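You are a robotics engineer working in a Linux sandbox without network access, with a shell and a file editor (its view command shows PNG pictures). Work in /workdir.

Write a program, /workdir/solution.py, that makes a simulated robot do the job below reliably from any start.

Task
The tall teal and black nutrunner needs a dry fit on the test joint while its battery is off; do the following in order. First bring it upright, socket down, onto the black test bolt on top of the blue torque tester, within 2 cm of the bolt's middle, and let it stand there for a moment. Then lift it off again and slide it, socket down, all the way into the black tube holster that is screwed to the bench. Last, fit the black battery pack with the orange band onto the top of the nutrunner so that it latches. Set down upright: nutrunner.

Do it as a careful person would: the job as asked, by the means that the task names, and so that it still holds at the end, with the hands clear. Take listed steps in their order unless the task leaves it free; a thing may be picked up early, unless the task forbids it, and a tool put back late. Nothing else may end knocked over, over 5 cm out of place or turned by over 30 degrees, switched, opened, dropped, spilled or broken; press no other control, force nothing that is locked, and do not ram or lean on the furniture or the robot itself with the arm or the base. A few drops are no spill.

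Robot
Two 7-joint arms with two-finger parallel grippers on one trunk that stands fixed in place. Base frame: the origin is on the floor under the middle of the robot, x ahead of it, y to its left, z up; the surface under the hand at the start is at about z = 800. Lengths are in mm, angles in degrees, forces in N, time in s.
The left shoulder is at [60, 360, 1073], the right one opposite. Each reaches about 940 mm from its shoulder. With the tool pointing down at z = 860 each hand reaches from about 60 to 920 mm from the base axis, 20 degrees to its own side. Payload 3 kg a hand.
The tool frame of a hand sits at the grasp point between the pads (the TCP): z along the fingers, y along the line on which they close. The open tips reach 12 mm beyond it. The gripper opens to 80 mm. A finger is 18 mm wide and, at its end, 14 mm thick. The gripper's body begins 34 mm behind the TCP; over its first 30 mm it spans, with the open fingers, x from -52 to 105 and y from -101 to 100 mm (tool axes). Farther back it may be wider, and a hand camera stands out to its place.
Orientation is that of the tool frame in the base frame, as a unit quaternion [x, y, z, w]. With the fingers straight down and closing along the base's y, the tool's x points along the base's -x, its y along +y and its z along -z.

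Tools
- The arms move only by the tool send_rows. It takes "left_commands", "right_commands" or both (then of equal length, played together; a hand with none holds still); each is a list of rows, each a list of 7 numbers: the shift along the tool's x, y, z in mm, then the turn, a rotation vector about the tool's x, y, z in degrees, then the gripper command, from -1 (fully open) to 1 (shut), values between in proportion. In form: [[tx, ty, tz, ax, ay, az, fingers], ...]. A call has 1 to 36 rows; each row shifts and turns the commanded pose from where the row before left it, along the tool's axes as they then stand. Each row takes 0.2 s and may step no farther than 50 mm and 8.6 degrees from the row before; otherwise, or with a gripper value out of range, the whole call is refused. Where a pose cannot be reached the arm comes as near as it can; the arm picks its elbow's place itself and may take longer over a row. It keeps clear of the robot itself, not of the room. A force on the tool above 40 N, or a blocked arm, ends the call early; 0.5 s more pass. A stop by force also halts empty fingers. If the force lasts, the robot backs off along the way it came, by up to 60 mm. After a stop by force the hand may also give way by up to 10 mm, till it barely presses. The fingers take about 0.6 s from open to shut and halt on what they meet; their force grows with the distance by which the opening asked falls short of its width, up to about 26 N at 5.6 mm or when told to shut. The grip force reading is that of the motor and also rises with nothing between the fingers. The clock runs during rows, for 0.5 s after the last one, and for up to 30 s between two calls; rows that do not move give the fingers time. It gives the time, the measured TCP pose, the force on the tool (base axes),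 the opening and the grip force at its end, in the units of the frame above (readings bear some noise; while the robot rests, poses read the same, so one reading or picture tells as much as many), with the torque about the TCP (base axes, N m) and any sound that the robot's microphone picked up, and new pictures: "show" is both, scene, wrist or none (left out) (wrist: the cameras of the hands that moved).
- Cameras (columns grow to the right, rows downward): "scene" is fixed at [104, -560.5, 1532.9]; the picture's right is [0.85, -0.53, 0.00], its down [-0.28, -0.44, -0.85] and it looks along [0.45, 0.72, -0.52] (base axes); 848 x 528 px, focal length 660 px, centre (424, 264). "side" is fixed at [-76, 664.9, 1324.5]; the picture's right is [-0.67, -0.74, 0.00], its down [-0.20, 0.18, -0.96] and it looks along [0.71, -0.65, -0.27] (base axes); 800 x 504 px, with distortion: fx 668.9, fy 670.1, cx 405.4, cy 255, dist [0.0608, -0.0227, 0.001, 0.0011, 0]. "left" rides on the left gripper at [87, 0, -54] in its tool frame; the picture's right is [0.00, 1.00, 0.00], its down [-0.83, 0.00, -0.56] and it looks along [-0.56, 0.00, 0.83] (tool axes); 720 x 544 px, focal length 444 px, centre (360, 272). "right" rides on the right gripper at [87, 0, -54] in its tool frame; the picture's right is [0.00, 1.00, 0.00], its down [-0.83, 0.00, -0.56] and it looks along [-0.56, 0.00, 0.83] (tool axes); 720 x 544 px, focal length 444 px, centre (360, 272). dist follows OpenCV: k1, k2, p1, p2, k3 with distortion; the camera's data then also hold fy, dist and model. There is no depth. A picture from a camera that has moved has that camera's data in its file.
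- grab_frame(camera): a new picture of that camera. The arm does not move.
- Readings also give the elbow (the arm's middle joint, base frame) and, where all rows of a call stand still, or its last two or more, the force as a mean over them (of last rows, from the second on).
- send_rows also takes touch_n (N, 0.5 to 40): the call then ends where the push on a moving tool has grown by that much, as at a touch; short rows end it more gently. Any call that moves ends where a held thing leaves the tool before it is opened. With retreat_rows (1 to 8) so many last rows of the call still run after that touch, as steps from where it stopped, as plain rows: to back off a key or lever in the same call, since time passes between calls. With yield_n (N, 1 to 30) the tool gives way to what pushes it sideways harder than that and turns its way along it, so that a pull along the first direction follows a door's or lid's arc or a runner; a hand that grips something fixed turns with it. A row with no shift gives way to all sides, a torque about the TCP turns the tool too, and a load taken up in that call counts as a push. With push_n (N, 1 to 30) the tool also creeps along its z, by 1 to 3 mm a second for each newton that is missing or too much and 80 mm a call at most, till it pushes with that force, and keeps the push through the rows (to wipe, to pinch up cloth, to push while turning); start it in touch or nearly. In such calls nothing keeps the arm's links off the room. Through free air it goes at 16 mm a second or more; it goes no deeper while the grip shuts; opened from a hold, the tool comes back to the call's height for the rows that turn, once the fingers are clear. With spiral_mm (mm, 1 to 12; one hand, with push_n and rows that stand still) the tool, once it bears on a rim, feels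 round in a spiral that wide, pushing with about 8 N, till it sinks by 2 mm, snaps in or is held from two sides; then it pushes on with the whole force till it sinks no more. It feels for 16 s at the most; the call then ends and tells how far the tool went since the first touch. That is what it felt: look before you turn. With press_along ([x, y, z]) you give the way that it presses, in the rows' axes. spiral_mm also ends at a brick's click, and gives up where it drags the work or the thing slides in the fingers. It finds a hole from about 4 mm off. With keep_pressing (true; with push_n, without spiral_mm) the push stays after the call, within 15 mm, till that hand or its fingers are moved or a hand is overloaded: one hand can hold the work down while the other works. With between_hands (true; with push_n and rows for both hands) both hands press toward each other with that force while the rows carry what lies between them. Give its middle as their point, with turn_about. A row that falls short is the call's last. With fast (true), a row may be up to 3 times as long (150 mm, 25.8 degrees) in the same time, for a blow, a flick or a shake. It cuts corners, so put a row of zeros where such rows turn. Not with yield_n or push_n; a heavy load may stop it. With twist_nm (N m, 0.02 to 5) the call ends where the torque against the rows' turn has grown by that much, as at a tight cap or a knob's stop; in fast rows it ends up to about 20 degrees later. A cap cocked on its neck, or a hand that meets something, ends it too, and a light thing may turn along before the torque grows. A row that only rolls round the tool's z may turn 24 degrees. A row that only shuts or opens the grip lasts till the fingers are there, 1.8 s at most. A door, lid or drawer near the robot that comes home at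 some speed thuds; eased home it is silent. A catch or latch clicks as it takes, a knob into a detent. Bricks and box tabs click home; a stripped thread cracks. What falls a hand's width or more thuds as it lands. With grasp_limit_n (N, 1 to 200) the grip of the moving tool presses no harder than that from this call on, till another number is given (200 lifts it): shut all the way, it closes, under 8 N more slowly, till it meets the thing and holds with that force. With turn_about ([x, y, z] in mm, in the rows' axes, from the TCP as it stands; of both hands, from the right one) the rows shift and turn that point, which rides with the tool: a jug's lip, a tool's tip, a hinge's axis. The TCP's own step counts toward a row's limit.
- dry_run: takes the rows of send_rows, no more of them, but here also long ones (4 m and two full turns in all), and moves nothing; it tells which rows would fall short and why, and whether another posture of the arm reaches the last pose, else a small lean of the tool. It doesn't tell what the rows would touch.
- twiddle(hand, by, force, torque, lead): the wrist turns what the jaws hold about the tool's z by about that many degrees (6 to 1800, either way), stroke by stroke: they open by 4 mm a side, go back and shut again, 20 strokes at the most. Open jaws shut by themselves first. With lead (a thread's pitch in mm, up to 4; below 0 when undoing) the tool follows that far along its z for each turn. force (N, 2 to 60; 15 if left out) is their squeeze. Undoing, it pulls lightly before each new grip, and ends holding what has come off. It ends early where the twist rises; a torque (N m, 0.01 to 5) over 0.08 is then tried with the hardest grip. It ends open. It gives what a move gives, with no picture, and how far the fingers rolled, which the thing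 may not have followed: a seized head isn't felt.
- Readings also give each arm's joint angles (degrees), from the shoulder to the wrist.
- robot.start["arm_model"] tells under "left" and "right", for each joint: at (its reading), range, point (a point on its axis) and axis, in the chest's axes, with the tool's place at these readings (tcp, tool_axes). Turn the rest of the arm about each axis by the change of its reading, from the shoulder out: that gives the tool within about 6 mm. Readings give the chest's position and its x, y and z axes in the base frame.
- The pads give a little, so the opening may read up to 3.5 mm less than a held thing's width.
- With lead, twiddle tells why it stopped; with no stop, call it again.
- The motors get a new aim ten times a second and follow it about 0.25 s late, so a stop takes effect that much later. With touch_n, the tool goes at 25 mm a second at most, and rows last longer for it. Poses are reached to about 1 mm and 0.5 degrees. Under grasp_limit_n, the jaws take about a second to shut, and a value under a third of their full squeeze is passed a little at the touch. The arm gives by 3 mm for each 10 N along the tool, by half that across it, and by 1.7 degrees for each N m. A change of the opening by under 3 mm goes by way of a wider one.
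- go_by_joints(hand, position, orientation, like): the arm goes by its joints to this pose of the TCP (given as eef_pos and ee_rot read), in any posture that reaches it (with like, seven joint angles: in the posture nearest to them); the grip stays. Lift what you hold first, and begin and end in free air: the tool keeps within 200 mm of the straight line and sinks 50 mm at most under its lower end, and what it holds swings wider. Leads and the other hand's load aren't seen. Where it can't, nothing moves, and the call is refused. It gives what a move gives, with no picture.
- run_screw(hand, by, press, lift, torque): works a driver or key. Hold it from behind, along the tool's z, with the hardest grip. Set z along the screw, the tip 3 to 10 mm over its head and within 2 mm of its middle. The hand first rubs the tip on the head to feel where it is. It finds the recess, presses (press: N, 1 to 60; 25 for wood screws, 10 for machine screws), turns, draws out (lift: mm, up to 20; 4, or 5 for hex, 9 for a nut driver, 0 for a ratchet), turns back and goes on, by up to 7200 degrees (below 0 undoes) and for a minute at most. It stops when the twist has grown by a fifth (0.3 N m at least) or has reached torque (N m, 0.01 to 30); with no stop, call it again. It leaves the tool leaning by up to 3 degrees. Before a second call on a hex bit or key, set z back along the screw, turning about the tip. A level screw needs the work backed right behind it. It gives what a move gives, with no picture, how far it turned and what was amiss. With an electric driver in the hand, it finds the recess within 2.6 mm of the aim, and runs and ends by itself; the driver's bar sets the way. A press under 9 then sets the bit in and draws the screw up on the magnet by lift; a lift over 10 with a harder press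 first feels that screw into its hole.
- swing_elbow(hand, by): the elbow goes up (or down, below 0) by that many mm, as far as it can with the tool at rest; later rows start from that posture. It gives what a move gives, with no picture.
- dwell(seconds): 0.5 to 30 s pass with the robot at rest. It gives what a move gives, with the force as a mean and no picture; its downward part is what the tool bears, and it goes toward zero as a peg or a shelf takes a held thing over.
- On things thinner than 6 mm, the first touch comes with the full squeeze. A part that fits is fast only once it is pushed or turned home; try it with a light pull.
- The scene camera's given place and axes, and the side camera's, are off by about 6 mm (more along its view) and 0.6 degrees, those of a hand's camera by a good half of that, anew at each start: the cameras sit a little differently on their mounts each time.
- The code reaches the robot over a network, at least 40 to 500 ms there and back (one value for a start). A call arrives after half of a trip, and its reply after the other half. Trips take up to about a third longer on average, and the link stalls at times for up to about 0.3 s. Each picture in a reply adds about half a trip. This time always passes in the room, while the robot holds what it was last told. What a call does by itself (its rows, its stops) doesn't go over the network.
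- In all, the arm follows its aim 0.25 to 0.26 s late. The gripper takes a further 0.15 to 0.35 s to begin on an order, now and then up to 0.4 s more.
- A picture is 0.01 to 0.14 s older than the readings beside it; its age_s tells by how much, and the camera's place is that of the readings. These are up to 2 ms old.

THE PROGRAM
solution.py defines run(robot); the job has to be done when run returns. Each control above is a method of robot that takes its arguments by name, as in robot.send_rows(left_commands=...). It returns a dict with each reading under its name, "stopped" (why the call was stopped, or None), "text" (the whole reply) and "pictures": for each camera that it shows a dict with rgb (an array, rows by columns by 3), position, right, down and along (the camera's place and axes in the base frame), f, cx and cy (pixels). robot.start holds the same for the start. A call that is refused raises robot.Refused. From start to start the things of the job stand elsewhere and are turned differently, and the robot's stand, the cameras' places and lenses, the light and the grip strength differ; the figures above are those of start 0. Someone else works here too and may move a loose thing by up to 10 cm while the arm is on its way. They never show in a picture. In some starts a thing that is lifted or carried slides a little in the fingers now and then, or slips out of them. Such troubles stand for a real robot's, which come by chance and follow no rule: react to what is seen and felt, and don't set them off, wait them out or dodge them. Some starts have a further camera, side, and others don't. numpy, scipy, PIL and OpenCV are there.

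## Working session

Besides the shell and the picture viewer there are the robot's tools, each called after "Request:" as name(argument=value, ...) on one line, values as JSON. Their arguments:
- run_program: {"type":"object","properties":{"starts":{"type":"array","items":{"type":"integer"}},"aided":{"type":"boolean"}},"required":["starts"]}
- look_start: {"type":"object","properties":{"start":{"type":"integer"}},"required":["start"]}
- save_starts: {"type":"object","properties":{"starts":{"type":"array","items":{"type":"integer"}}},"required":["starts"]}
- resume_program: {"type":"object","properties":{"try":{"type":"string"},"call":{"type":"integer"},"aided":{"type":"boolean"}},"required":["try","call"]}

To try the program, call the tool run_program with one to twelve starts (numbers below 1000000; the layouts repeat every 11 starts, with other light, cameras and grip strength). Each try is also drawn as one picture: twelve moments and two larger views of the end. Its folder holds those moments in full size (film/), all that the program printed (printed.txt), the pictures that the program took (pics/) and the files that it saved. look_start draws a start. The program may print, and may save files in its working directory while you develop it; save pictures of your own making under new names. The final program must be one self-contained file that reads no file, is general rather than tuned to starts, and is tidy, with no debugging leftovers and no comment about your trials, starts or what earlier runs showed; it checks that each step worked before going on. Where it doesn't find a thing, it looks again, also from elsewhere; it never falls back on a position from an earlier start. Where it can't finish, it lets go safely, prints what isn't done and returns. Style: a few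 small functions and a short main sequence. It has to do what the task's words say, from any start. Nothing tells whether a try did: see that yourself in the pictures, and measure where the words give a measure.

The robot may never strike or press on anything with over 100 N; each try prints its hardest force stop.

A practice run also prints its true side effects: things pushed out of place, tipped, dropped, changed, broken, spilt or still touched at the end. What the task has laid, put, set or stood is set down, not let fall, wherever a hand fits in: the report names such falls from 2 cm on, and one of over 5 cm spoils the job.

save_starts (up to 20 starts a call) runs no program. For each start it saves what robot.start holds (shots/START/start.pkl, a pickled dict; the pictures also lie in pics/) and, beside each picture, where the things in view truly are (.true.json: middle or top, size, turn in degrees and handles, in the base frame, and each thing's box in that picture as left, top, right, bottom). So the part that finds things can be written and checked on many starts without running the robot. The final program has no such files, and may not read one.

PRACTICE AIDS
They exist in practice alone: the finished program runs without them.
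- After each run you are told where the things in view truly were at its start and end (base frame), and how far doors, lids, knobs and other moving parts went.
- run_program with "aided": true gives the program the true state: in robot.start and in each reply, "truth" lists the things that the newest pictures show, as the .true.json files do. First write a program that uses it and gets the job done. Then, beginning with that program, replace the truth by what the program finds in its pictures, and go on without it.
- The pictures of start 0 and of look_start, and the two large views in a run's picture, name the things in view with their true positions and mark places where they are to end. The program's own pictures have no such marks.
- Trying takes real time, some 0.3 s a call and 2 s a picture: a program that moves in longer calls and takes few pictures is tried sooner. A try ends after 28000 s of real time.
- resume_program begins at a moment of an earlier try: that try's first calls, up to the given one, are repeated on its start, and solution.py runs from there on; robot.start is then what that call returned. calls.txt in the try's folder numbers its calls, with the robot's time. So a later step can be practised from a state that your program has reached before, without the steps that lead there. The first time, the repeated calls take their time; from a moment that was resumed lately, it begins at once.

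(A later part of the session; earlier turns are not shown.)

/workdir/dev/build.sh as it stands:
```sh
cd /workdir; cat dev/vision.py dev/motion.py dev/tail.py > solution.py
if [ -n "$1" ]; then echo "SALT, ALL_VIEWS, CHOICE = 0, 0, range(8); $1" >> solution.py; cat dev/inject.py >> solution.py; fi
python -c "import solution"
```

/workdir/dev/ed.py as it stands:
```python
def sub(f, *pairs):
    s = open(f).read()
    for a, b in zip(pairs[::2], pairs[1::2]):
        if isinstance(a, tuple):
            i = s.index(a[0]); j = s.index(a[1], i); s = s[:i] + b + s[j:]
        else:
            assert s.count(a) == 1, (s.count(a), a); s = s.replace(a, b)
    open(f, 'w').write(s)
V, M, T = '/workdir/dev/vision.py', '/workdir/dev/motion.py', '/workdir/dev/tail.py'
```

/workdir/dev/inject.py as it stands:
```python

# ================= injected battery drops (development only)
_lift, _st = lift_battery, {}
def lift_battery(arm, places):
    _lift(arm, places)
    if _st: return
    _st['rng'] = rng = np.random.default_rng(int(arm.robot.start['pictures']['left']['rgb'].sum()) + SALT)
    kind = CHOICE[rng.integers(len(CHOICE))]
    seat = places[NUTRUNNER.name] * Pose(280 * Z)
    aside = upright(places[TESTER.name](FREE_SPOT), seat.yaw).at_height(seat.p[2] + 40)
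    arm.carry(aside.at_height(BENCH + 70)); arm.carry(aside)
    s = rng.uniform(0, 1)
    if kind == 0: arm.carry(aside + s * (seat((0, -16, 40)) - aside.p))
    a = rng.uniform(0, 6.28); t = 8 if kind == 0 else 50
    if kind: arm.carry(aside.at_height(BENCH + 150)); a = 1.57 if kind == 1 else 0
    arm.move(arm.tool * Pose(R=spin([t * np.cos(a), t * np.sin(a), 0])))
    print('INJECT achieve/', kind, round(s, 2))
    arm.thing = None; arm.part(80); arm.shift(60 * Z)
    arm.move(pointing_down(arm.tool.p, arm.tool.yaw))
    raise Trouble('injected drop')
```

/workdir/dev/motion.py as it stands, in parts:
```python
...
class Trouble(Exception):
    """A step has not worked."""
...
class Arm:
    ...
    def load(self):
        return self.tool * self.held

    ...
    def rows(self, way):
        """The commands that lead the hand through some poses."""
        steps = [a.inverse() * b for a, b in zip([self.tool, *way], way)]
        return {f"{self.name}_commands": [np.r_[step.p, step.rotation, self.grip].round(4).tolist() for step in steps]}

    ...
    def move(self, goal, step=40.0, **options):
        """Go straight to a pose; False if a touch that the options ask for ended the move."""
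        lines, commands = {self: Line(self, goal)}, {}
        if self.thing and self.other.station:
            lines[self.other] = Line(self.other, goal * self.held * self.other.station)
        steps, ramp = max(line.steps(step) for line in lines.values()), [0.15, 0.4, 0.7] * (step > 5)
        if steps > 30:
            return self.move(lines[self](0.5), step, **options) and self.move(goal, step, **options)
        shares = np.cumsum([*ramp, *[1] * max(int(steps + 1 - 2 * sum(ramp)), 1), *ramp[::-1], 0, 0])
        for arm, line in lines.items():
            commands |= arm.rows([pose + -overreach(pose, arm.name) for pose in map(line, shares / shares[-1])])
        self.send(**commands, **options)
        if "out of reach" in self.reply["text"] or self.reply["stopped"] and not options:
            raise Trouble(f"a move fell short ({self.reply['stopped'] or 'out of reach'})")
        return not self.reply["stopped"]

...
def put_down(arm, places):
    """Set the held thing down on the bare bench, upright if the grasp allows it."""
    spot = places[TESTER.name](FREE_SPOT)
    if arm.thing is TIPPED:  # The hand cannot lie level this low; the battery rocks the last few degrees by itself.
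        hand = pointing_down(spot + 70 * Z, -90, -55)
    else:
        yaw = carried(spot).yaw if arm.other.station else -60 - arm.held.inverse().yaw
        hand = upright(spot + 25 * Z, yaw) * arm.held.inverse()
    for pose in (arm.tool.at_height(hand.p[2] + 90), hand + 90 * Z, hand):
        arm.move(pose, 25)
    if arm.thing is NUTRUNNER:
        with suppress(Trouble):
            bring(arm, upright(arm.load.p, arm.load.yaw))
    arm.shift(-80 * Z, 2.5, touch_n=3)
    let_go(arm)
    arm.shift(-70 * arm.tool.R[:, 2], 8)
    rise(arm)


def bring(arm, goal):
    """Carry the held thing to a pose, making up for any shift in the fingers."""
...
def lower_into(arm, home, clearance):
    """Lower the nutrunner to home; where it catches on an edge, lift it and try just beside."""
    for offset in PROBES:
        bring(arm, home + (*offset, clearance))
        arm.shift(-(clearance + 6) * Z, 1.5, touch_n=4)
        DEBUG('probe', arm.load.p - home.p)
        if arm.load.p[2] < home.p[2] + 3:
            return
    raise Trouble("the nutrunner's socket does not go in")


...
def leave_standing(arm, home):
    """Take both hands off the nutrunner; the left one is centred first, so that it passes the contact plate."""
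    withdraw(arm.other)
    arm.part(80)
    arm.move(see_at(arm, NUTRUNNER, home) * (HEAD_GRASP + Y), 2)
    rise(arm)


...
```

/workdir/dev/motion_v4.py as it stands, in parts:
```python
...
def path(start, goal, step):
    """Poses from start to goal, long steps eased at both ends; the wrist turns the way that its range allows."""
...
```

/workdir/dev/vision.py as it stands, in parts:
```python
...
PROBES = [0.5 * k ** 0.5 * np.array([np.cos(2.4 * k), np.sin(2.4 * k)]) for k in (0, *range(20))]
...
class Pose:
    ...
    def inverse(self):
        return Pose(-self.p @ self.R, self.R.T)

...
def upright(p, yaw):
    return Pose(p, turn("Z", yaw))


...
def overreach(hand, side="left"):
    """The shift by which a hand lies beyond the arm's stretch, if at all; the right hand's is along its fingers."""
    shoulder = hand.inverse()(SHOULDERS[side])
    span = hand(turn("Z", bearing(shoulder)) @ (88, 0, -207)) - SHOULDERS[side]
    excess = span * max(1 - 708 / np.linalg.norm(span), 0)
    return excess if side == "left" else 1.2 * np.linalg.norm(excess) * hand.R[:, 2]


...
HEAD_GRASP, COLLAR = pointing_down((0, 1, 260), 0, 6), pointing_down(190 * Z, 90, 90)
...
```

```bash
cd /workdir; cp dev/motion.py dev/motion_v7.py; cp dev/vision.py dev/vision_v7.py; cat > /tmp/e.py <<'E'
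import sys; sys.path.insert(0,'/workdir/dev')
from ed import *
sub(M,
'''        for arm, line in lines.items():
            commands |= arm.rows([pose + -overreach(pose, arm.name) for pose in map(line, shares / shares[-1])])
''',
'''        for arm, line in lines.items():
            way = [line(share) + -overreach(lines[self](share), self.name) for share in shares / shares[-1]]
            commands |= arm.rows(way if arm is self else [pose + -overreach(pose, arm.name) for pose in way])
''',
'''            bring(arm, upright(arm.load.p, arm.load.yaw))
''',
'''            bring(arm, upright(arm.load.p, arm.load.yaw))
        if not arm.thing:
            raise Trouble("the nutrunner slipped out before it was set down")
''',
'''    for offset in PROBES:
        bring(''',
'''    for offset in PROBES:
        if np.linalg.norm(overreach((home + clearance * Z) * arm.held.inverse())) > 1:
            raise Trouble("the nutrunner has turned in the fingers, so that its place is out of reach")
        bring(''',
'''(HEAD_GRASP + Y), 2)''', '''(HEAD_GRASP + (0, 1, 7)), 2)''')
E
python /tmp/e.py; sh dev/build.sh; grep -n "Y\b" dev/motion.py | head
```

```text
49:        return self.tool((FINGER + Y * self.read("finger_gap") / 2) * (1, side, 1))
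463:        take_hold(arm, places, *find(arm, BATTERY, TIPPED))
464:        if arm.thing is BATTERY:
487:    see_at(arm, BATTERY, seat)
```

Request:
run_program(starts=[56,58,62,63,64,65,66,67,68,69,80,91], aided=true)

```text
start 56: the program ran to its end; ended at 700 s after 233 calls; force stops 0; side effects: none; picture: runs/052_start56/film.png
truly, at the start (base frame, mm): cordless nutrunner middle [606.0, 155.0, 940.0], turned -34.0 degrees; torque tester middle [680.0, 125.0, 826.0], turned -90.0 degrees; tool holster top [720.0, 270.0, 812.0], turned -90.0 degrees; direction switch middle [627.0, 134.0, 1062.0], slid to 0.0 (shut 0.0, open 12.0); nutrunner trigger middle [621.0, 177.0, 1000.0], slid to -0.0 (shut 0.0, open 6.0); pallet switch middle [675.0, 455.0, 882.0], turned to 0.0 degrees (shut 0.0, open 90.0); battery pack middle [480.0, -100.0, 826.0], turned -90.0 degrees; left nest clamp middle [705.0, -270.0, 882.0], turned to 0.0 degrees (shut 0.0, open 100.0); flange bolt middle [645.0, -85.0, 826.0], turned -44.0 degrees; flange bolt middle [645.0, -40.0, 826.0], turned -67.0 degrees; flange bolt middle [680.0, -85.0, 826.0], turned 25.0 degrees; emergency stop button middle [770.0, 440.0, 898.0], slid to 0.0 (shut 0.0, open 8.0); alignment pin middle [645.0, -165.0, 827.0], turned -90.0 degrees; flange bolt middle [680.0, -40.0, 826.0], turned 2.0 degrees; alignment pin middle [645.0, -200.0, 827.0], turned -70.0 degrees; flange bolt middle [645.0, 5.0, 826.0], turned -90.0 degrees
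truly, at the end (base frame, mm): cordless nutrunner middle [721.0, 271.0, 954.0], turned -22.0 degrees; torque tester middle [680.0, 125.0, 826.0], turned -90.0 degrees; tool holster top [720.0, 270.0, 812.0], turned -90.0 degrees; battery pack middle [722.0, 273.0, 1120.0], turned -22.0 degrees; direction switch middle [747.0, 256.0, 1076.0], slid to 0.0 (shut 0.0, open 12.0); nutrunner trigger middle [732.0, 297.0, 1014.0], slid to -0.0 (shut 0.0, open 6.0); seat pan middle [729.0, -510.0, 843.0], turned -90.0 degrees; left nest clamp middle [705.0, -270.0, 882.0], turned to 0.0 degrees (shut 0.0, open 100.0); right nest clamp middle [705.0, -751.0, 882.0], turned to 0.0 degrees (shut 0.0, open 100.0); pallet switch middle [675.0, 455.0, 882.0], turned to 0.0 degrees (shut 0.0, open 90.0); emergency stop button middle [770.0, 440.0, 898.0], slid to 0.0 (shut 0.0, open 8.0); test bolt middle [700.0, 125.0, 856.0], turned to 0.0 degrees (shut 0.0, open 790.0); alignment pin middle [645.0, -200.0, 827.0], turned -70.0 degrees
truly, parts that move: direction switch slides from 0 (shut) to 12 (open) mm: 0 at the start, 0 to 0.1 on the way, 0 at the end; nutrunner trigger slides from 0 (shut) to 6 (open) mm: -0 at the start, -0 to -0 on the way, -0 at the end; pallet switch turns from 0 (shut) to 90 (open) degrees: 0 at the start, 0 to 0 on the way, 0 at the end; left nest clamp turns from 0 (shut) to 100 (open) degrees: 0 at the start, 0 to 0 on the way, 0 at the end; emergency stop button slides from 0 (shut) to 8 (open) mm: 0 at the start, 0 to 0 on the way, 0 at the end; right nest clamp turns from 0 (shut) to 100 (open) degrees: 0 at the start, 0 to 0 on the way, 0 at the end; slide switch turns from 0 (shut) to 90 (open) degrees: 0 at the start, 0 to 0 on the way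, 0 at the end; test bolt turns from 0 (shut) to 790 (open) degrees: 0 at the start, 0 to 0 on the way, 0 at the end
                                                                                                                                                                                                                                                                                                                                                                                                                                                                                                                                                                                                                                                                                                                                                                                                                                                                                                                                                                                                                                                                                                                                                                                                                                                                                                                                                                                                                                                                                                                                                                                                                                                                                                                                                                                                                                                                                                                                                                                                                                                                                                                                                                                                                                                                                                                                                                           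                                                                                                                                                                                                                RETURNED

start 58: the program ran to its end; ended at 382 s after 150 calls; force stops 0; side effects: none; picture: runs/052_start58/film.png
truly, at the start (base frame, mm): cordless nutrunner middle [489.0, 30.0, 940.0], turned 113.0 degrees; torque tester middle [730.0, 75.0, 826.0], turned -90.0 degrees; tool holster top [770.0, 220.0, 812.0], turned -90.0 degrees; direction switch middle [483.0, 59.0, 1062.0], slid to 0.0 (shut 0.0, open 12.0); nutrunner trigger middle [464.0, 19.0, 1000.0], slid to -0.0 (shut 0.0, open 6.0); battery pack middle [530.0, -150.0, 826.0], turned -90.0 degrees
truly, at the end (base frame, mm): cordless nutrunner middle [772.0, 220.0, 956.0], turned -26.0 degrees; torque tester middle [730.0, 75.0, 826.0], turned -90.0 degrees; tool holster top [770.0, 220.0, 812.0], turned -90.0 degrees; battery pack middle [774.0, 219.0, 1122.0], turned -26.0 degrees; direction switch middle [798.0, 201.0, 1078.0], slid to 0.0 (shut 0.0, open 12.0); nutrunner trigger middle [784.0, 244.0, 1016.0], slid to -0.0 (shut 0.0, open 6.0); left nest clamp middle [755.0, -319.0, 882.0], turned to 0.0 degrees (shut 0.0, open 100.0); pallet switch middle [725.0, 405.0, 882.0], turned to 0.0 degrees (shut 0.0, open 90.0); alignment pin middle [695.0, -250.0, 827.0], turned -70.0 degrees; test bolt middle [750.0, 75.0, 856.0], turned to 0.0 degrees (shut 0.0, open 790.0); emergency stop button middle [820.0, 390.0, 898.0], slid to 0.0 (shut 0.0, open 8.0); alignment pin middle [695.0, -215.0, 827.0], turned -90.0 degrees
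truly, parts that move: direction switch slides from 0 (shut) to 12 (open) mm: 0 at the start, 0 to 0 on the way, 0 at the end; nutrunner trigger slides from 0 (shut) to 6 (open) mm: -0 at the start, -0 to -0 on the way, -0 at the end; left nest clamp turns from 0 (shut) to 100 (open) degrees: 0 at the start, 0 to 0 on the way, 0 at the end; test bolt turns from 0 (shut) to 790 (open) degrees: 0 at the start, 0 to 0 on the way, 0 at the end; pallet switch turns from 0 (shut) to 90 (open) degrees: 0 at the start, 0 to 0 on the way, 0 at the end; emergency stop button slides from 0 (shut) to 8 (open) mm: 0 at the start, 0 to 0 on the way, 0 at the end; scanner trigger slides from 0 (shut) to 4 (open) mm: -0 at the start, -0 to -0 on the way, -0 at the end; slide switch turns from 0 (shut) to 90 (open) degrees: 0 at the start, 0 to 0 on the way, 0 at the end
                                                                                                                                                                                                                                                                                                                                                                                                                                                                                                                                                                                                                                                                                                                                                                                                                                                                                                                                                                                                                                                                                                                                                                                                                                                                                                                                                                                                                                                                                                                                                                                            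                                                                                                                                                                                                                                                                                                                                                                                                                                                                                                                                                                                                                                                                                                                                                                                                                                                                                                                                                                                               RETURNED

start 62: the program ran to its end; ended at 501 s after 189 calls; force stops 0; side effects: none; picture: runs/052_start62/film.png
truly, at the start (base frame, mm): cordless nutrunner middle [444.0, 192.0, 940.0], turned -100.0 degrees; torque tester middle [680.0, 75.0, 826.0], turned -90.0 degrees; tool holster top [720.0, 220.0, 812.0], turned -90.0 degrees; direction switch middle [433.0, 164.0, 1062.0], slid to 0.0 (shut 0.0, open 12.0); nutrunner trigger middle [471.0, 187.0, 1000.0], slid to -0.0 (shut 0.0, open 6.0); pallet switch middle [675.0, 405.0, 882.0], turned to 0.0 degrees (shut 0.0, open 90.0); battery pack middle [480.0, -150.0, 826.0], turned -90.0 degrees; flange bolt middle [645.0, -135.0, 826.0], turned -44.0 degrees; flange bolt middle [645.0, -90.0, 826.0], turned -67.0 degrees; flange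 bolt middle [645.0, -45.0, 826.0], turned -90.0 degrees; flange bolt middle [680.0, -135.0, 826.0], turned 25.0 degrees; left nest clamp middle [705.0, -320.0, 882.0], turned to 0.0 degrees (shut 0.0, open 100.0); flange bolt middle [680.0, -90.0, 826.0], turned 2.0 degrees; slide switch middle [675.0, 495.0, 882.0], turned to 0.0 degrees (shut 0.0, open 90.0)
truly, at the end (base frame, mm): cordless nutrunner middle [721.0, 221.0, 954.0], turned -22.0 degrees; torque tester middle [680.0, 75.0, 826.0], turned -90.0 degrees; tool holster top [720.0, 220.0, 812.0], turned -90.0 degrees; battery pack middle [723.0, 222.0, 1120.0], turned -23.0 degrees; direction switch middle [747.0, 205.0, 1076.0], slid to 0.0 (shut 0.0, open 12.0); nutrunner trigger middle [732.0, 246.0, 1014.0], slid to -0.0 (shut 0.0, open 6.0); left nest clamp middle [705.0, -320.0, 882.0], turned to 0.0 degrees (shut 0.0, open 100.0); seat pan middle [729.0, -560.0, 843.0], turned -90.0 degrees; alignment pin middle [645.0, -250.0, 827.0], turned -70.0 degrees; pallet switch middle [675.0, 405.0, 882.0], turned to 0.0 degrees (shut 0.0, open 90.0); alignment pin middle [645.0, -215.0, 827.0], turned -90.0 degrees; emergency stop button middle [770.0, 390.0, 898.0], slid to 0.0 (shut 0.0, open 8.0); test bolt middle [700.0, 75.0, 856.0], turned to 0.0 degrees (shut 0.0, open 790.0); right nest clamp middle [705.0, -801.0, 882.0], turned to 0.0 degrees (shut 0.0, open 100.0)
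truly, parts that move: direction switch slides from 0 (shut) to 12 (open) mm: 0 at the start, 0 to 0.1 on the way, 0 at the end; nutrunner trigger slides from 0 (shut) to 6 (open) mm: -0 at the start, -0 to -0 on the way, -0 at the end; pallet switch turns from 0 (shut) to 90 (open) degrees: 0 at the start, 0 to 0 on the way, 0 at the end; left nest clamp turns from 0 (shut) to 100 (open) degrees: 0 at the start, 0 to 0 on the way, 0 at the end; slide switch turns from 0 (shut) to 90 (open) degrees: 0 at the start, 0 to 0 on the way, 0 at the end; right nest clamp turns from 0 (shut) to 100 (open) degrees: 0 at the start, 0 to 0 on the way, 0 at the end; test bolt turns from 0 (shut) to 790 (open) degrees: 0 at the start, 0 to 0 on the way, 0 at the end; emergency stop button slides from 0 (shut) to 8 (open) mm: 0 at the start, 0 to 0 on the way, 0 at the end
                                                                                                                                                                                                                                                                                                                                                                                                                                                                                                                                                                                                                                                                                                                                                                                                                                                                                                                                                                                                                                                                                                                                                                                                                                                                                                                                                                                                                                                                                                                                                                                       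                                                                                                                                                                                                                                                                                                                                                                                                                                                                                                                                                                                                                                                                                                                                                                                                                                                                                                                                                                                                    RETURNED

start 63: the program ran to its end; ended at 378 s after 148 calls; force stops 0; side effects: none; picture: runs/052_start63/film.png
truly, at the start (base frame, mm): cordless nutrunner middle [450.0, -23.0, 940.0], turned 119.0 degrees; torque tester middle [680.0, 75.0, 826.0], turned -90.0 degrees; tool holster top [720.0, 220.0, 812.0], turned -90.0 degrees; direction switch middle [441.0, 6.0, 1062.0], slid to 0.0 (shut 0.0, open 12.0); nutrunner trigger middle [426.0, -36.0, 1000.0], slid to -0.0 (shut 0.0, open 6.0); left nest clamp middle [705.0, -319.0, 882.0], turned to 0.0 degrees (shut 0.0, open 100.0)
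truly, at the end (base frame, mm): cordless nutrunner middle [719.0, 221.0, 955.0], turned -23.0 degrees; torque tester middle [680.0, 75.0, 826.0], turned -90.0 degrees; tool holster top [720.0, 220.0, 812.0], turned -90.0 degrees; battery pack middle [718.0, 222.0, 1121.0], turned -23.0 degrees; direction switch middle [743.0, 205.0, 1077.0], slid to 0.4 (shut 0.0, open 12.0); nutrunner trigger middle [729.0, 246.0, 1015.0], slid to -0.0 (shut 0.0, open 6.0); left nest clamp middle [705.0, -319.0, 882.0], turned to 0.0 degrees (shut 0.0, open 100.0); seat pan middle [729.0, -560.0, 843.0], turned -90.0 degrees; alignment pin middle [645.0, -250.0, 827.0], turned -70.0 degrees; pallet switch middle [675.0, 405.0, 882.0], turned to 0.0 degrees (shut 0.0, open 90.0); alignment pin middle [645.0, -215.0, 827.0], turned -90.0 degrees; test bolt middle [700.0, 75.0, 856.0], turned to 0.0 degrees (shut 0.0, open 790.0); emergency stop button middle [770.0, 390.0, 898.0], slid to 0.0 (shut 0.0, open 8.0)
truly, parts that move: direction switch slides from 0 (shut) to 12 (open) mm: 0 at the start, 0 to 0.5 on the way, 0.4 at the end; nutrunner trigger slides from 0 (shut) to 6 (open) mm: -0 at the start, -0 to -0 on the way, -0 at the end; left nest clamp turns from 0 (shut) to 100 (open) degrees: 0 at the start, 0 to 0 on the way, 0 at the end; right nest clamp turns from 0 (shut) to 100 (open) degrees: 0 at the start, 0 to 0 on the way, 0 at the end; test bolt turns from 0 (shut) to 790 (open) degrees: 0 at the start, 0 to 0 on the way, 0 at the end; pallet switch turns from 0 (shut) to 90 (open) degrees: 0 at the start, 0 to 0 on the way, 0 at the end; emergency stop button slides from 0 (shut) to 8 (open) mm: 0 at the start, 0 to 0 on the way, 0 at the end; scanner trigger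 slides from 0 (shut) to 4 (open) mm: -0 at the start, -0 to -0 on the way, -0 at the end
                                                                                                                                                                                                                                                                                                                                                                                                                                                                                                                                                                                                                                                                                                                                                                                                                                                                                                                                                                                                                                                                                                                                                                                                                                                                                                                                                                                                                                                                                                                                                                                                                                                                                                                                                                                                                                                                                                                                                                                                                                                                                                                                                                                                                                                                                                                                                                                                      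                                                                                                                                                                                     RETURNED

start 64: the program ran to its end; ended at 369 s after 139 calls; force stops 0; side effects: none; picture: runs/052_start64/film.png
truly, at the start (base frame, mm): cordless nutrunner middle [543.0, 344.0, 940.0], turned -151.0 degrees; torque tester middle [730.0, 125.0, 826.0], turned -90.0 degrees; tool holster top [770.0, 270.0, 812.0], turned -90.0 degrees; direction switch middle [514.0, 335.0, 1062.0], slid to 0.0 (shut 0.0, open 12.0); nutrunner trigger middle [556.0, 320.0, 1000.0], slid to -0.0 (shut 0.0, open 6.0)
truly, at the end (base frame, mm): cordless nutrunner middle [771.0, 271.0, 954.0], turned -23.0 degrees; torque tester middle [730.0, 125.0, 826.0], turned -90.0 degrees; tool holster top [770.0, 270.0, 812.0], turned -90.0 degrees; battery pack middle [772.0, 272.0, 1120.0], turned -22.0 degrees; direction switch middle [797.0, 255.0, 1076.0], slid to 0.1 (shut 0.0, open 12.0); nutrunner trigger middle [782.0, 296.0, 1014.0], slid to -0.0 (shut 0.0, open 6.0); seat pan middle [779.0, -510.0, 843.0], turned -90.0 degrees; left nest clamp middle [755.0, -270.0, 882.0], turned to 0.0 degrees (shut 0.0, open 100.0); pallet switch middle [725.0, 455.0, 882.0], turned to 0.0 degrees (shut 0.0, open 90.0); right nest clamp middle [755.0, -751.0, 882.0], turned to 0.0 degrees (shut 0.0, open 100.0); emergency stop button middle [820.0, 440.0, 898.0], slid to 0.0 (shut 0.0, open 8.0); test bolt middle [750.0, 125.0, 856.0], turned to 0.0 degrees (shut 0.0, open 790.0); alignment pin middle [695.0, -200.0, 827.0], turned -70.0 degrees
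truly, parts that move: direction switch slides from 0 (shut) to 12 (open) mm: 0 at the start, 0 to 0.1 on the way, 0.1 at the end; nutrunner trigger slides from 0 (shut) to 6 (open) mm: -0 at the start, -0 to -0 on the way, -0 at the end; left nest clamp turns from 0 (shut) to 100 (open) degrees: 0 at the start, 0 to 0 on the way, 0 at the end; right nest clamp turns from 0 (shut) to 100 (open) degrees: 0 at the start, 0 to 0 on the way, 0 at the end; test bolt turns from 0 (shut) to 790 (open) degrees: 0 at the start, 0 to 0 on the way, 0 at the end; pallet switch turns from 0 (shut) to 90 (open) degrees: 0 at the start, 0 to 0 on the way, 0 at the end; emergency stop button slides from 0 (shut) to 8 (open) mm: 0 at the start, 0 to 0 on the way, 0 at the end; scanner trigger slides from 0 (shut) to 4 (open) mm: -0 at the start, -0 to -0 on the way, -0 at the end
                                                                                                                                                                                                                                                                                                                                                                                                                                                                                                                                                                                                                                                                                                                                                                                                                                                                                                                                                                                                                                                                                                                                                                                                                                                                                                                                                                                                                                                                                                                                                                                   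                                                                                                                                                                                                                                                                                                                                                                                                                                                                                                                                                                                                                                                                                                                                                                                                                                                                                                                                                                                                        RETURNED

start 65: the program ran to its end; ended at 368 s after 147 calls; force stops 0; side effects: none; picture: runs/052_start65/film.png
truly, at the start (base frame, mm): cordless nutrunner middle [586.0, 94.0, 940.0], turned -107.0 degrees; torque tester middle [680.0, 75.0, 826.0], turned -90.0 degrees; tool holster top [720.0, 220.0, 812.0], turned -90.0 degrees; direction switch middle [572.0, 68.0, 1062.0], slid to 0.0 (shut 0.0, open 12.0); nutrunner trigger middle [612.0, 86.0, 1000.0], slid to -0.0 (shut 0.0, open 6.0); battery pack middle [480.0, -150.0, 826.0], turned -90.0 degrees; flange bolt middle [645.0, -135.0, 826.0], turned -44.0 degrees; left nest clamp middle [705.0, -319.0, 882.0], turned to 0.0 degrees (shut 0.0, open 100.0); flange bolt middle [645.0, -90.0, 826.0], turned -67.0 degrees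; alignment pin middle [645.0, -215.0, 827.0], turned -90.0 degrees; pallet switch middle [675.0, 405.0, 882.0], turned to 0.0 degrees (shut 0.0, open 90.0); alignment pin middle [645.0, -250.0, 827.0], turned -70.0 degrees; flange bolt middle [680.0, -135.0, 826.0], turned 25.0 degrees; flange bolt middle [645.0, -45.0, 826.0], turned -90.0 degrees; flange bolt middle [680.0, -90.0, 826.0], turned 2.0 degrees
truly, at the end (base frame, mm): cordless nutrunner middle [720.0, 221.0, 955.0], turned -23.0 degrees; torque tester middle [680.0, 75.0, 826.0], turned -90.0 degrees; tool holster top [720.0, 220.0, 812.0], turned -90.0 degrees; battery pack middle [720.0, 223.0, 1121.0], turned -23.0 degrees; direction switch middle [745.0, 206.0, 1077.0], slid to 0.1 (shut 0.0, open 12.0); nutrunner trigger middle [730.0, 247.0, 1014.0], slid to -0.0 (shut 0.0, open 6.0); left nest clamp middle [705.0, -319.0, 882.0], turned to 0.0 degrees (shut 0.0, open 100.0); seat pan middle [729.0, -560.0, 843.0], turned -90.0 degrees; alignment pin middle [645.0, -250.0, 827.0], turned -70.0 degrees; pallet switch middle [675.0, 405.0, 882.0], turned to 0.0 degrees (shut 0.0, open 90.0); alignment pin middle [645.0, -215.0, 827.0], turned -90.0 degrees; emergency stop button middle [770.0, 390.0, 898.0], slid to 0.0 (shut 0.0, open 8.0); test bolt middle [700.0, 75.0, 856.0], turned to 0.0 degrees (shut 0.0, open 790.0); right nest clamp middle [705.0, -801.0, 882.0], turned to 0.0 degrees (shut 0.0, open 100.0)
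truly, parts that move: direction switch slides from 0 (shut) to 12 (open) mm: 0 at the start, 0 to 0.1 on the way, 0.1 at the end; nutrunner trigger slides from 0 (shut) to 6 (open) mm: -0 at the start, -0 to -0 on the way, -0 at the end; left nest clamp turns from 0 (shut) to 100 (open) degrees: 0 at the start, 0 to 0 on the way, 0 at the end; pallet switch turns from 0 (shut) to 90 (open) degrees: 0 at the start, 0 to 0 on the way, 0 at the end; right nest clamp turns from 0 (shut) to 100 (open) degrees: 0 at the start, 0 to 0 on the way, 0 at the end; test bolt turns from 0 (shut) to 790 (open) degrees: 0 at the start, 0 to 0 on the way, 0 at the end; emergency stop button slides from 0 (shut) to 8 (open) mm: 0 at the start, 0 to 0 on the way, 0 at the end; scanner trigger slides from 0 (shut) to 4 (open) mm: -0 at the start, -0 to -0 on the way, -0 at the end
                                                                                                                                                                                                                                                                                                                                                                                                                                                                                                                                                                                                                                                                                                                                                                                                                                                                                                                                                                                                                                                                                                                                                                                                                                                                                                                                                                                                                                                                                                                                                                                   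                                                                                                                                                                                                                                                                                                                                                                                                                                                                                                                                                                                                                                                                                                                                                                                                                                                                                                                                                                                                        RETURNED

start 66: the program ran to its end; ended at 418 s after 169 calls; force stops 0; side effects: none; picture: runs/052_start66/film.png
truly, at the start (base frame, mm): cordless nutrunner middle [418.0, 140.0, 940.0], turned -103.0 degrees; torque tester middle [680.0, 75.0, 826.0], turned -90.0 degrees; tool holster top [720.0, 220.0, 812.0], turned -90.0 degrees; nutrunner trigger middle [444.0, 134.0, 1000.0], slid to -0.0 (shut 0.0, open 6.0); left nest clamp middle [705.0, -320.0, 882.0], turned to 0.0 degrees (shut 0.0, open 100.0); flange bolt middle [645.0, -135.0, 826.0], turned -44.0 degrees; flange bolt middle [680.0, -135.0, 826.0], turned 25.0 degrees; flange bolt middle [645.0, -90.0, 826.0], turned -67.0 degrees; flange bolt middle [680.0, -90.0, 826.0], turned 2.0 degrees; alignment pin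 middle [645.0, -215.0, 827.0], turned -90.0 degrees; flange bolt middle [645.0, -45.0, 826.0], turned -90.0 degrees; flange bolt middle [715.0, -90.0, 826.0], turned 71.0 degrees; alignment pin middle [645.0, -250.0, 827.0], turned -70.0 degrees; flange bolt middle [680.0, -45.0, 826.0], turned -21.0 degrees; battery pack middle [480.0, -150.0, 826.0], turned -90.0 degrees; bolt tray middle [680.0, -90.0, 818.0], turned -90.0 degrees
truly, at the end (base frame, mm): cordless nutrunner middle [721.0, 221.0, 955.0], turned -23.0 degrees; torque tester middle [680.0, 75.0, 826.0], turned -90.0 degrees; tool holster top [720.0, 220.0, 812.0], turned -90.0 degrees; battery pack middle [721.0, 224.0, 1121.0], turned -23.0 degrees; nutrunner trigger middle [732.0, 247.0, 1014.0], slid to -0.0 (shut 0.0, open 6.0); left nest clamp middle [705.0, -320.0, 882.0], turned to 0.0 degrees (shut 0.0, open 100.0); seat pan middle [729.0, -560.0, 843.0], turned -90.0 degrees; alignment pin middle [645.0, -250.0, 827.0], turned -70.0 degrees; pallet switch middle [675.0, 405.0, 882.0], turned to 0.0 degrees (shut 0.0, open 90.0); alignment pin middle [645.0, -215.0, 827.0], turned -90.0 degrees; emergency stop button middle [770.0, 390.0, 898.0], slid to 0.0 (shut 0.0, open 8.0); test bolt middle [700.0, 75.0, 856.0], turned to 0.0 degrees (shut 0.0, open 790.0); right nest clamp middle [705.0, -801.0, 882.0], turned to 0.0 degrees (shut 0.0, open 100.0)
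truly, parts that move: nutrunner trigger slides from 0 (shut) to 6 (open) mm: -0 at the start, -0 to -0 on the way, -0 at the end; left nest clamp turns from 0 (shut) to 100 (open) degrees: 0 at the start, 0 to 0 on the way, 0 at the end; right nest clamp turns from 0 (shut) to 100 (open) degrees: 0 at the start, 0 to 0 on the way, 0 at the end; pallet switch turns from 0 (shut) to 90 (open) degrees: 0 at the start, 0 to 0 on the way, 0 at the end; direction switch slides from 0 (shut) to 12 (open) mm: 0 at the start, 0 to 0 on the way, 0 at the end; test bolt turns from 0 (shut) to 790 (open) degrees: 0 at the start, 0 to 0 on the way, 0 at the end; emergency stop button slides from 0 (shut) to 8 (open) mm: 0 at the start, 0 to 0 on the way, 0 at the end; scanner trigger slides from 0 (shut) to 4 (open) mm: -0 at the start, -0 to -0 on the way, -0 at the end
                                                                                                                                                                                                                                                                                                                                                                                                                                                                                                                                                                                                                                                                                                                                                                                                                                                                                                                                                                                                                                                                                                                                                                                                                                                                                                                                                                                                                                                                                                                                                                                       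                                                                                                                                                                                                                                                                                                                                                                                                                                                                                                                                                                                                                                                                                                                                                                                                                                                                                                                                                                                                    RETURNED

start 67: the program ran to its end; ended at 401 s after 141 calls; force stops 0; side effects: none; picture: runs/052_start67/film.png
truly, at the start (base frame, mm): cordless nutrunner middle [606.0, 155.0, 940.0], turned -34.0 degrees; torque tester middle [680.0, 125.0, 826.0], turned -90.0 degrees; tool holster top [720.0, 270.0, 812.0], turned -90.0 degrees; direction switch middle [627.0, 134.0, 1062.0], slid to 0.0 (shut 0.0, open 12.0); nutrunner trigger middle [621.0, 177.0, 1000.0], slid to -0.0 (shut 0.0, open 6.0); battery pack middle [480.0, -100.0, 826.0], turned -90.0 degrees; flange bolt middle [645.0, -85.0, 826.0], turned -44.0 degrees; flange bolt middle [645.0, -40.0, 826.0], turned -67.0 degrees; flange bolt middle [645.0, 5.0, 826.0], turned -90.0 degrees; flange bolt middle [680.0,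 -85.0, 826.0], turned 25.0 degrees; flange bolt middle [680.0, -40.0, 826.0], turned 2.0 degrees
truly, at the end (base frame, mm): cordless nutrunner middle [720.0, 271.0, 954.0], turned -22.0 degrees; torque tester middle [680.0, 125.0, 826.0], turned -90.0 degrees; tool holster top [720.0, 270.0, 812.0], turned -90.0 degrees; battery pack middle [720.0, 273.0, 1120.0], turned -22.0 degrees; direction switch middle [745.0, 256.0, 1076.0], slid to 0.0 (shut 0.0, open 12.0); nutrunner trigger middle [730.0, 297.0, 1013.0], slid to -0.0 (shut 0.0, open 6.0); seat pan middle [729.0, -510.0, 843.0], turned -90.0 degrees; left nest clamp middle [705.0, -270.0, 882.0], turned to 0.0 degrees (shut 0.0, open 100.0); right nest clamp middle [705.0, -751.0, 882.0], turned to 0.0 degrees (shut 0.0, open 100.0); pallet switch middle [675.0, 455.0, 882.0], turned to 0.0 degrees (shut 0.0, open 90.0); test bolt middle [700.0, 125.0, 856.0], turned to 0.0 degrees (shut 0.0, open 790.0); emergency stop button middle [770.0, 440.0, 898.0], slid to 0.0 (shut 0.0, open 8.0); alignment pin middle [645.0, -200.0, 827.0], turned -70.0 degrees
truly, parts that move: direction switch slides from 0 (shut) to 12 (open) mm: 0 at the start, 0 to 0 on the way, 0 at the end; nutrunner trigger slides from 0 (shut) to 6 (open) mm: -0 at the start, -0 to -0 on the way, -0 at the end; left nest clamp turns from 0 (shut) to 100 (open) degrees: 0 at the start, 0 to 0 on the way, 0 at the end; right nest clamp turns from 0 (shut) to 100 (open) degrees: 0 at the start, 0 to 0 on the way, 0 at the end; test bolt turns from 0 (shut) to 790 (open) degrees: 0 at the start, 0 to 0 on the way, 0 at the end; pallet switch turns from 0 (shut) to 90 (open) degrees: 0 at the start, 0 to 0 on the way, 0 at the end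; emergency stop button slides from 0 (shut) to 8 (open) mm: 0 at the start, 0 to 0 on the way, 0 at the end; scanner trigger slides from 0 (shut) to 4 (open) mm: -0 at the start, -0 to -0 on the way, -0 at the end
                                                                                                                                                                                                                                                                                                                                                                                                                                                                                                                                                                                                                                                                                                                                                                                                                                                                                                                                                                                                                                                                                                                                                                                                                                                                                                                                                                                                                                                                                                                                                                                                                                                                                                                                                                                                                                                                                                                                                                                                                                                                                                                                                                                                                                                                         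                                                                                                                                                                                                                                                                                                                  RETURNED

start 68: the program ran to its end; ended at 414 s after 158 calls; force stops 0; side effects: none; picture: runs/052_start68/film.png
truly, at the start (base frame, mm): cordless nutrunner middle [357.0, 190.0, 940.0], turned 133.0 degrees; torque tester middle [630.0, 75.0, 826.0], turned -90.0 degrees; tool holster top [670.0, 220.0, 812.0], turned -90.0 degrees; direction switch middle [341.0, 216.0, 1062.0], slid to 0.0 (shut 0.0, open 12.0); nutrunner trigger middle [337.0, 172.0, 1000.0], slid to -0.0 (shut 0.0, open 6.0); pallet switch middle [625.0, 405.0, 882.0], turned to 0.0 degrees (shut 0.0, open 90.0); flange bolt middle [595.0, -90.0, 826.0], turned -67.0 degrees; flange bolt middle [595.0, -45.0, 826.0], turned -90.0 degrees; flange bolt middle [595.0, -135.0, 826.0], turned -44.0 degrees; slide switch middle [625.0, 495.0, 882.0], turned to 0.0 degrees (shut 0.0, open 90.0); flange bolt middle [630.0, -90.0, 826.0], turned 2.0 degrees; flange bolt middle [630.0, -45.0, 826.0], turned -21.0 degrees; flange bolt middle [630.0, -135.0, 826.0], turned 25.0 degrees; test bolt middle [650.0, 75.0, 856.0], turned to 0.0 degrees (shut 0.0, open 790.0); flange bolt middle [665.0, -90.0, 826.0], turned 71.0 degrees; flange bolt middle [665.0, -45.0, 826.0], turned 48.0 degrees
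truly, at the end (base frame, mm): cordless nutrunner middle [670.0, 221.0, 954.0], turned -23.0 degrees; torque tester middle [630.0, 75.0, 826.0], turned -90.0 degrees; tool holster top [670.0, 220.0, 812.0], turned -90.0 degrees; battery pack middle [671.0, 223.0, 1120.0], turned -22.0 degrees; direction switch middle [696.0, 206.0, 1076.0], slid to 0.1 (shut 0.0, open 12.0); nutrunner trigger middle [681.0, 247.0, 1014.0], slid to -0.0 (shut 0.0, open 6.0); left nest clamp middle [655.0, -320.0, 882.0], turned to 0.0 degrees (shut 0.0, open 100.0); seat pan middle [679.0, -560.0, 843.0], turned -90.0 degrees; alignment pin middle [595.0, -250.0, 827.0], turned -70.0 degrees; pallet switch middle [625.0, 405.0, 882.0], turned to 0.0 degrees (shut 0.0, open 90.0); alignment pin middle [595.0, -215.0, 827.0], turned -90.0 degrees; right nest clamp middle [655.0, -801.0, 882.0], turned to 0.0 degrees (shut 0.0, open 100.0); emergency stop button middle [720.0, 390.0, 898.0], slid to 0.0 (shut 0.0, open 8.0); test bolt middle [650.0, 75.0, 856.0], turned to 0.0 degrees (shut 0.0, open 790.0)
truly, parts that move: direction switch slides from 0 (shut) to 12 (open) mm: 0 at the start, 0 to 0.1 on the way, 0.1 at the end; nutrunner trigger slides from 0 (shut) to 6 (open) mm: -0 at the start, -0 to -0 on the way, -0 at the end; pallet switch turns from 0 (shut) to 90 (open) degrees: 0 at the start, 0 to 0 on the way, 0 at the end; slide switch turns from 0 (shut) to 90 (open) degrees: 0 at the start, 0 to 0 on the way, 0 at the end; test bolt turns from 0 (shut) to 790 (open) degrees: 0 at the start, 0 to 0 on the way, 0 at the end; left nest clamp turns from 0 (shut) to 100 (open) degrees: 0 at the start, 0 to 0 on the way, 0 at the end; right nest clamp turns from 0 (shut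) to 100 (open) degrees: 0 at the start, 0 to 0 on the way, 0 at the end; clamp switch turns from 0 (shut) to 90 (open) degrees: 0 at the start, 0 to 0 on the way, 0 at the end
                                                                                                                                                                                                                                                                                                                                                                                                                                                                                                                                                                                                                                                                                                                                                                                                                                                                                                                                                                                                                                                                                                                                                                                                                                                                                                                                                                                                                                                                                                                                                                                                                                                                                                                                                                                                                                                                                                                                                                                                                                                                                                                                                                                                                                                                                                               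                                                                                                                                                                                                                                                                            RETURNED

start 69: the program ran to its end; ended at 606 s after 205 calls; force stops 0; side effects: none; picture: runs/052_start69/film.png
truly, at the start (base frame, mm): cordless nutrunner middle [489.0, 30.0, 940.0], turned 113.0 degrees; torque tester middle [730.0, 75.0, 826.0], turned -90.0 degrees; tool holster top [770.0, 220.0, 812.0], turned -90.0 degrees; direction switch middle [483.0, 59.0, 1062.0], slid to 0.0 (shut 0.0, open 12.0); nutrunner trigger middle [464.0, 19.0, 1000.0], slid to -0.0 (shut 0.0, open 6.0)
truly, at the end (base frame, mm): cordless nutrunner middle [771.0, 220.0, 954.0], turned -24.0 degrees; torque tester middle [730.0, 75.0, 826.0], turned -90.0 degrees; tool holster top [770.0, 220.0, 812.0], turned -90.0 degrees; battery pack middle [773.0, 221.0, 1120.0], turned -23.0 degrees; direction switch middle [797.0, 204.0, 1076.0], slid to 0.1 (shut 0.0, open 12.0); nutrunner trigger middle [783.0, 245.0, 1014.0], slid to -0.0 (shut 0.0, open 6.0); left nest clamp middle [755.0, -320.0, 882.0], turned to 0.0 degrees (shut 0.0, open 100.0); seat pan middle [779.0, -560.0, 843.0], turned -90.0 degrees; pallet switch middle [725.0, 405.0, 882.0], turned to 0.0 degrees (shut 0.0, open 90.0); alignment pin middle [695.0, -250.0, 827.0], turned -70.0 degrees; emergency stop button middle [820.0, 390.0, 898.0], slid to 0.0 (shut 0.0, open 8.0); test bolt middle [750.0, 75.0, 856.0], turned to 0.0 degrees (shut 0.0, open 790.0); alignment pin middle [695.0, -215.0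, 827.0], turned -90.0 degrees; right nest clamp middle [755.0, -801.0, 882.0], turned to 0.0 degrees (shut 0.0, open 100.0)
truly, parts that move: direction switch slides from 0 (shut) to 12 (open) mm: 0 at the start, 0 to 0.2 on the way, 0.1 at the end; nutrunner trigger slides from 0 (shut) to 6 (open) mm: -0 at the start, -0 to -0 on the way, -0 at the end; left nest clamp turns from 0 (shut) to 100 (open) degrees: 0 at the start, 0 to 0 on the way, 0 at the end; right nest clamp turns from 0 (shut) to 100 (open) degrees: 0 at the start, 0 to 0 on the way, 0 at the end; test bolt turns from 0 (shut) to 790 (open) degrees: 0 at the start, 0 to 0 on the way, 0 at the end; pallet switch turns from 0 (shut) to 90 (open) degrees: 0 at the start, 0 to 0 on the way, 0 at the end; emergency stop button slides from 0 (shut) to 8 (open) mm: 0 at the start, 0 to 0 on the way, 0 at the end; scanner trigger slides from 0 (shut) to 4 (open) mm: -0 at the start, -0 to -0 on the way, -0 at the end
                                                                                                                                                                                                                                                                                                                                                                                                                                                                                                                                                                                                                                                                                                                                                                                                                                                                                                                                                                                                                                                                                                                                                                                                                                                                                                                                                                                                                                                      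                                                                                                                                                                                                                                                                                                                                                                                                                                                                                                                                                                                                                                                                                                                                                                                                                                                                                                                                                                                                                                                                                                                                     RETURNED

start 80: the program ran to its end; ended at 467 s after 200 calls; force stops 0; side effects: none; picture: runs/052_start80/film.png
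truly, at the start (base frame, mm): cordless nutrunner middle [489.0, 30.0, 940.0], turned 113.0 degrees; torque tester middle [730.0, 75.0, 826.0], turned -90.0 degrees; tool holster top [770.0, 220.0, 812.0], turned -90.0 degrees; direction switch middle [483.0, 59.0, 1062.0], slid to 0.0 (shut 0.0, open 12.0); nutrunner trigger middle [464.0, 19.0, 1000.0], slid to -0.0 (shut 0.0, open 6.0)
truly, at the end (base frame, mm): cordless nutrunner middle [771.0, 221.0, 956.0], turned -25.0 degrees; torque tester middle [730.0, 75.0, 826.0], turned -90.0 degrees; tool holster top [770.0, 220.0, 812.0], turned -90.0 degrees; battery pack middle [773.0, 222.0, 1122.0], turned -25.0 degrees; direction switch middle [797.0, 204.0, 1078.0], slid to 0.1 (shut 0.0, open 12.0); nutrunner trigger middle [783.0, 246.0, 1016.0], slid to -0.0 (shut 0.0, open 6.0); left nest clamp middle [755.0, -319.0, 882.0], turned to 0.0 degrees (shut 0.0, open 100.0); seat pan middle [779.0, -560.0, 843.0], turned -90.0 degrees; pallet switch middle [725.0, 405.0, 882.0], turned to 0.0 degrees (shut 0.0, open 90.0); alignment pin middle [695.0, -250.0, 827.0], turned -70.0 degrees; test bolt middle [750.0, 75.0, 856.0], turned to 0.0 degrees (shut 0.0, open 790.0); emergency stop button middle [820.0, 390.0, 898.0], slid to 0.0 (shut 0.0, open 8.0); alignment pin middle [695.0, -215.0, 827.0], turned -90.0 degrees
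truly, parts that move: direction switch slides from 0 (shut) to 12 (open) mm: 0 at the start, 0 to 0.1 on the way, 0.1 at the end; nutrunner trigger slides from 0 (shut) to 6 (open) mm: -0 at the start, -0 to -0 on the way, -0 at the end; left nest clamp turns from 0 (shut) to 100 (open) degrees: 0 at the start, 0 to 0 on the way, 0 at the end; right nest clamp turns from 0 (shut) to 100 (open) degrees: 0 at the start, 0 to 0 on the way, 0 at the end; test bolt turns from 0 (shut) to 790 (open) degrees: 0 at the start, 0 to 0 on the way, 0 at the end; pallet switch turns from 0 (shut) to 90 (open) degrees: 0 at the start, 0 to 0 on the way, 0 at the end; emergency stop button slides from 0 (shut) to 8 (open) mm: 0 at the start, 0 to 0 on the way, 0 at the end; scanner trigger slides from 0 (shut) to 4 (open) mm: -0 at the start, -0 to -0 on the way, -0 at the end
                                                                                                                                                                                                                                                                                                                                                                                                                                                                                                                                                                                                                                                                                                                                                                                                                                                                                                                                                                                                                                                                                                                                                                                                                                                                                                                                                                                                                                                                                                                                                                                   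                                                                                                                                                                                                                                                                                                                                                                                                                                                                                                                                                                                                                                                                                                                                                                                                                                                                                                                                                                                                        RETURNED

start 91: the program ran to its end; ended at 573 s after 221 calls; force stops 0; side effects: none; picture: runs/052_start91/film.png
truly, at the start (base frame, mm): cordless nutrunner middle [489.0, 30.0, 940.0], turned 113.0 degrees; torque tester middle [730.0, 75.0, 826.0], turned -90.0 degrees; tool holster top [770.0, 220.0, 812.0], turned -90.0 degrees; direction switch middle [483.0, 59.0, 1062.0], slid to 0.0 (shut 0.0, open 12.0); nutrunner trigger middle [464.0, 19.0, 1000.0], slid to -0.0 (shut 0.0, open 6.0); left nest clamp middle [755.0, -319.0, 882.0], turned to 0.0 degrees (shut 0.0, open 100.0); battery pack middle [530.0, -150.0, 826.0], turned -90.0 degrees; alignment pin middle [695.0, -250.0, 827.0], turned -70.0 degrees; alignment pin middle [695.0, -215.0, 827.0], turned -90.0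 degrees; flange bolt middle [695.0, -135.0, 826.0], turned -44.0 degrees; flange bolt middle [730.0, -135.0, 826.0], turned 25.0 degrees; flange bolt middle [695.0, -90.0, 826.0], turned -67.0 degrees
truly, at the end (base frame, mm): cordless nutrunner middle [770.0, 222.0, 956.0], turned -25.0 degrees; torque tester middle [730.0, 75.0, 826.0], turned -90.0 degrees; tool holster top [770.0, 220.0, 812.0], turned -90.0 degrees; battery pack middle [771.0, 224.0, 1122.0], turned -25.0 degrees; nutrunner trigger middle [782.0, 247.0, 1015.0], slid to -0.0 (shut 0.0, open 6.0); left nest clamp middle [755.0, -319.0, 882.0], turned to 0.0 degrees (shut 0.0, open 100.0); seat pan middle [779.0, -560.0, 843.0], turned -90.0 degrees; pallet switch middle [725.0, 405.0, 882.0], turned to 0.0 degrees (shut 0.0, open 90.0); alignment pin middle [695.0, -250.0, 827.0], turned -70.0 degrees; emergency stop button middle [820.0, 390.0, 898.0], slid to 0.0 (shut 0.0, open 8.0); test bolt middle [750.0, 75.0, 856.0], turned to 0.0 degrees (shut 0.0, open 790.0); alignment pin middle [695.0, -215.0, 827.0], turned -90.0 degrees
truly, parts that move: direction switch slides from 0 (shut) to 12 (open) mm: 0 at the start, 0 to 0 on the way, 0 at the end; nutrunner trigger slides from 0 (shut) to 6 (open) mm: -0 at the start, -0 to -0 on the way, -0 at the end; left nest clamp turns from 0 (shut) to 100 (open) degrees: 0 at the start, 0 to 0 on the way, 0 at the end; right nest clamp turns from 0 (shut) to 100 (open) degrees: 0 at the start, 0 to 0 on the way, 0 at the end; test bolt turns from 0 (shut) to 790 (open) degrees: 0 at the start, 0 to 0 on the way, 0 at the end; pallet switch turns from 0 (shut) to 90 (open) degrees: 0 at the start, 0 to 0 on the way, 0 at the end; emergency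 stop button slides from 0 (shut) to 8 (open) mm: 0 at the start, 0 to 0 on the way, 0 at the end; scanner trigger slides from 0 (shut) to 4 (open) mm: -0 at the start, -0 to -0 on the way, -0 at the end
                                                                                                                                                                                                                                                                                                                                                                                                                                                                                                                                                                                                                                                                                                                                                                                                                                                                                                                                                                                                                                                                                                                                                                                                                                                                                                                                                                                                                                                                                                                                                                                                                                                                                                                                                                                                                                                                                                                                                                                                                                                                                                                                                                                                                                                                                    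                                                                                                                                                                                                                                                                                                       RETURNED
```

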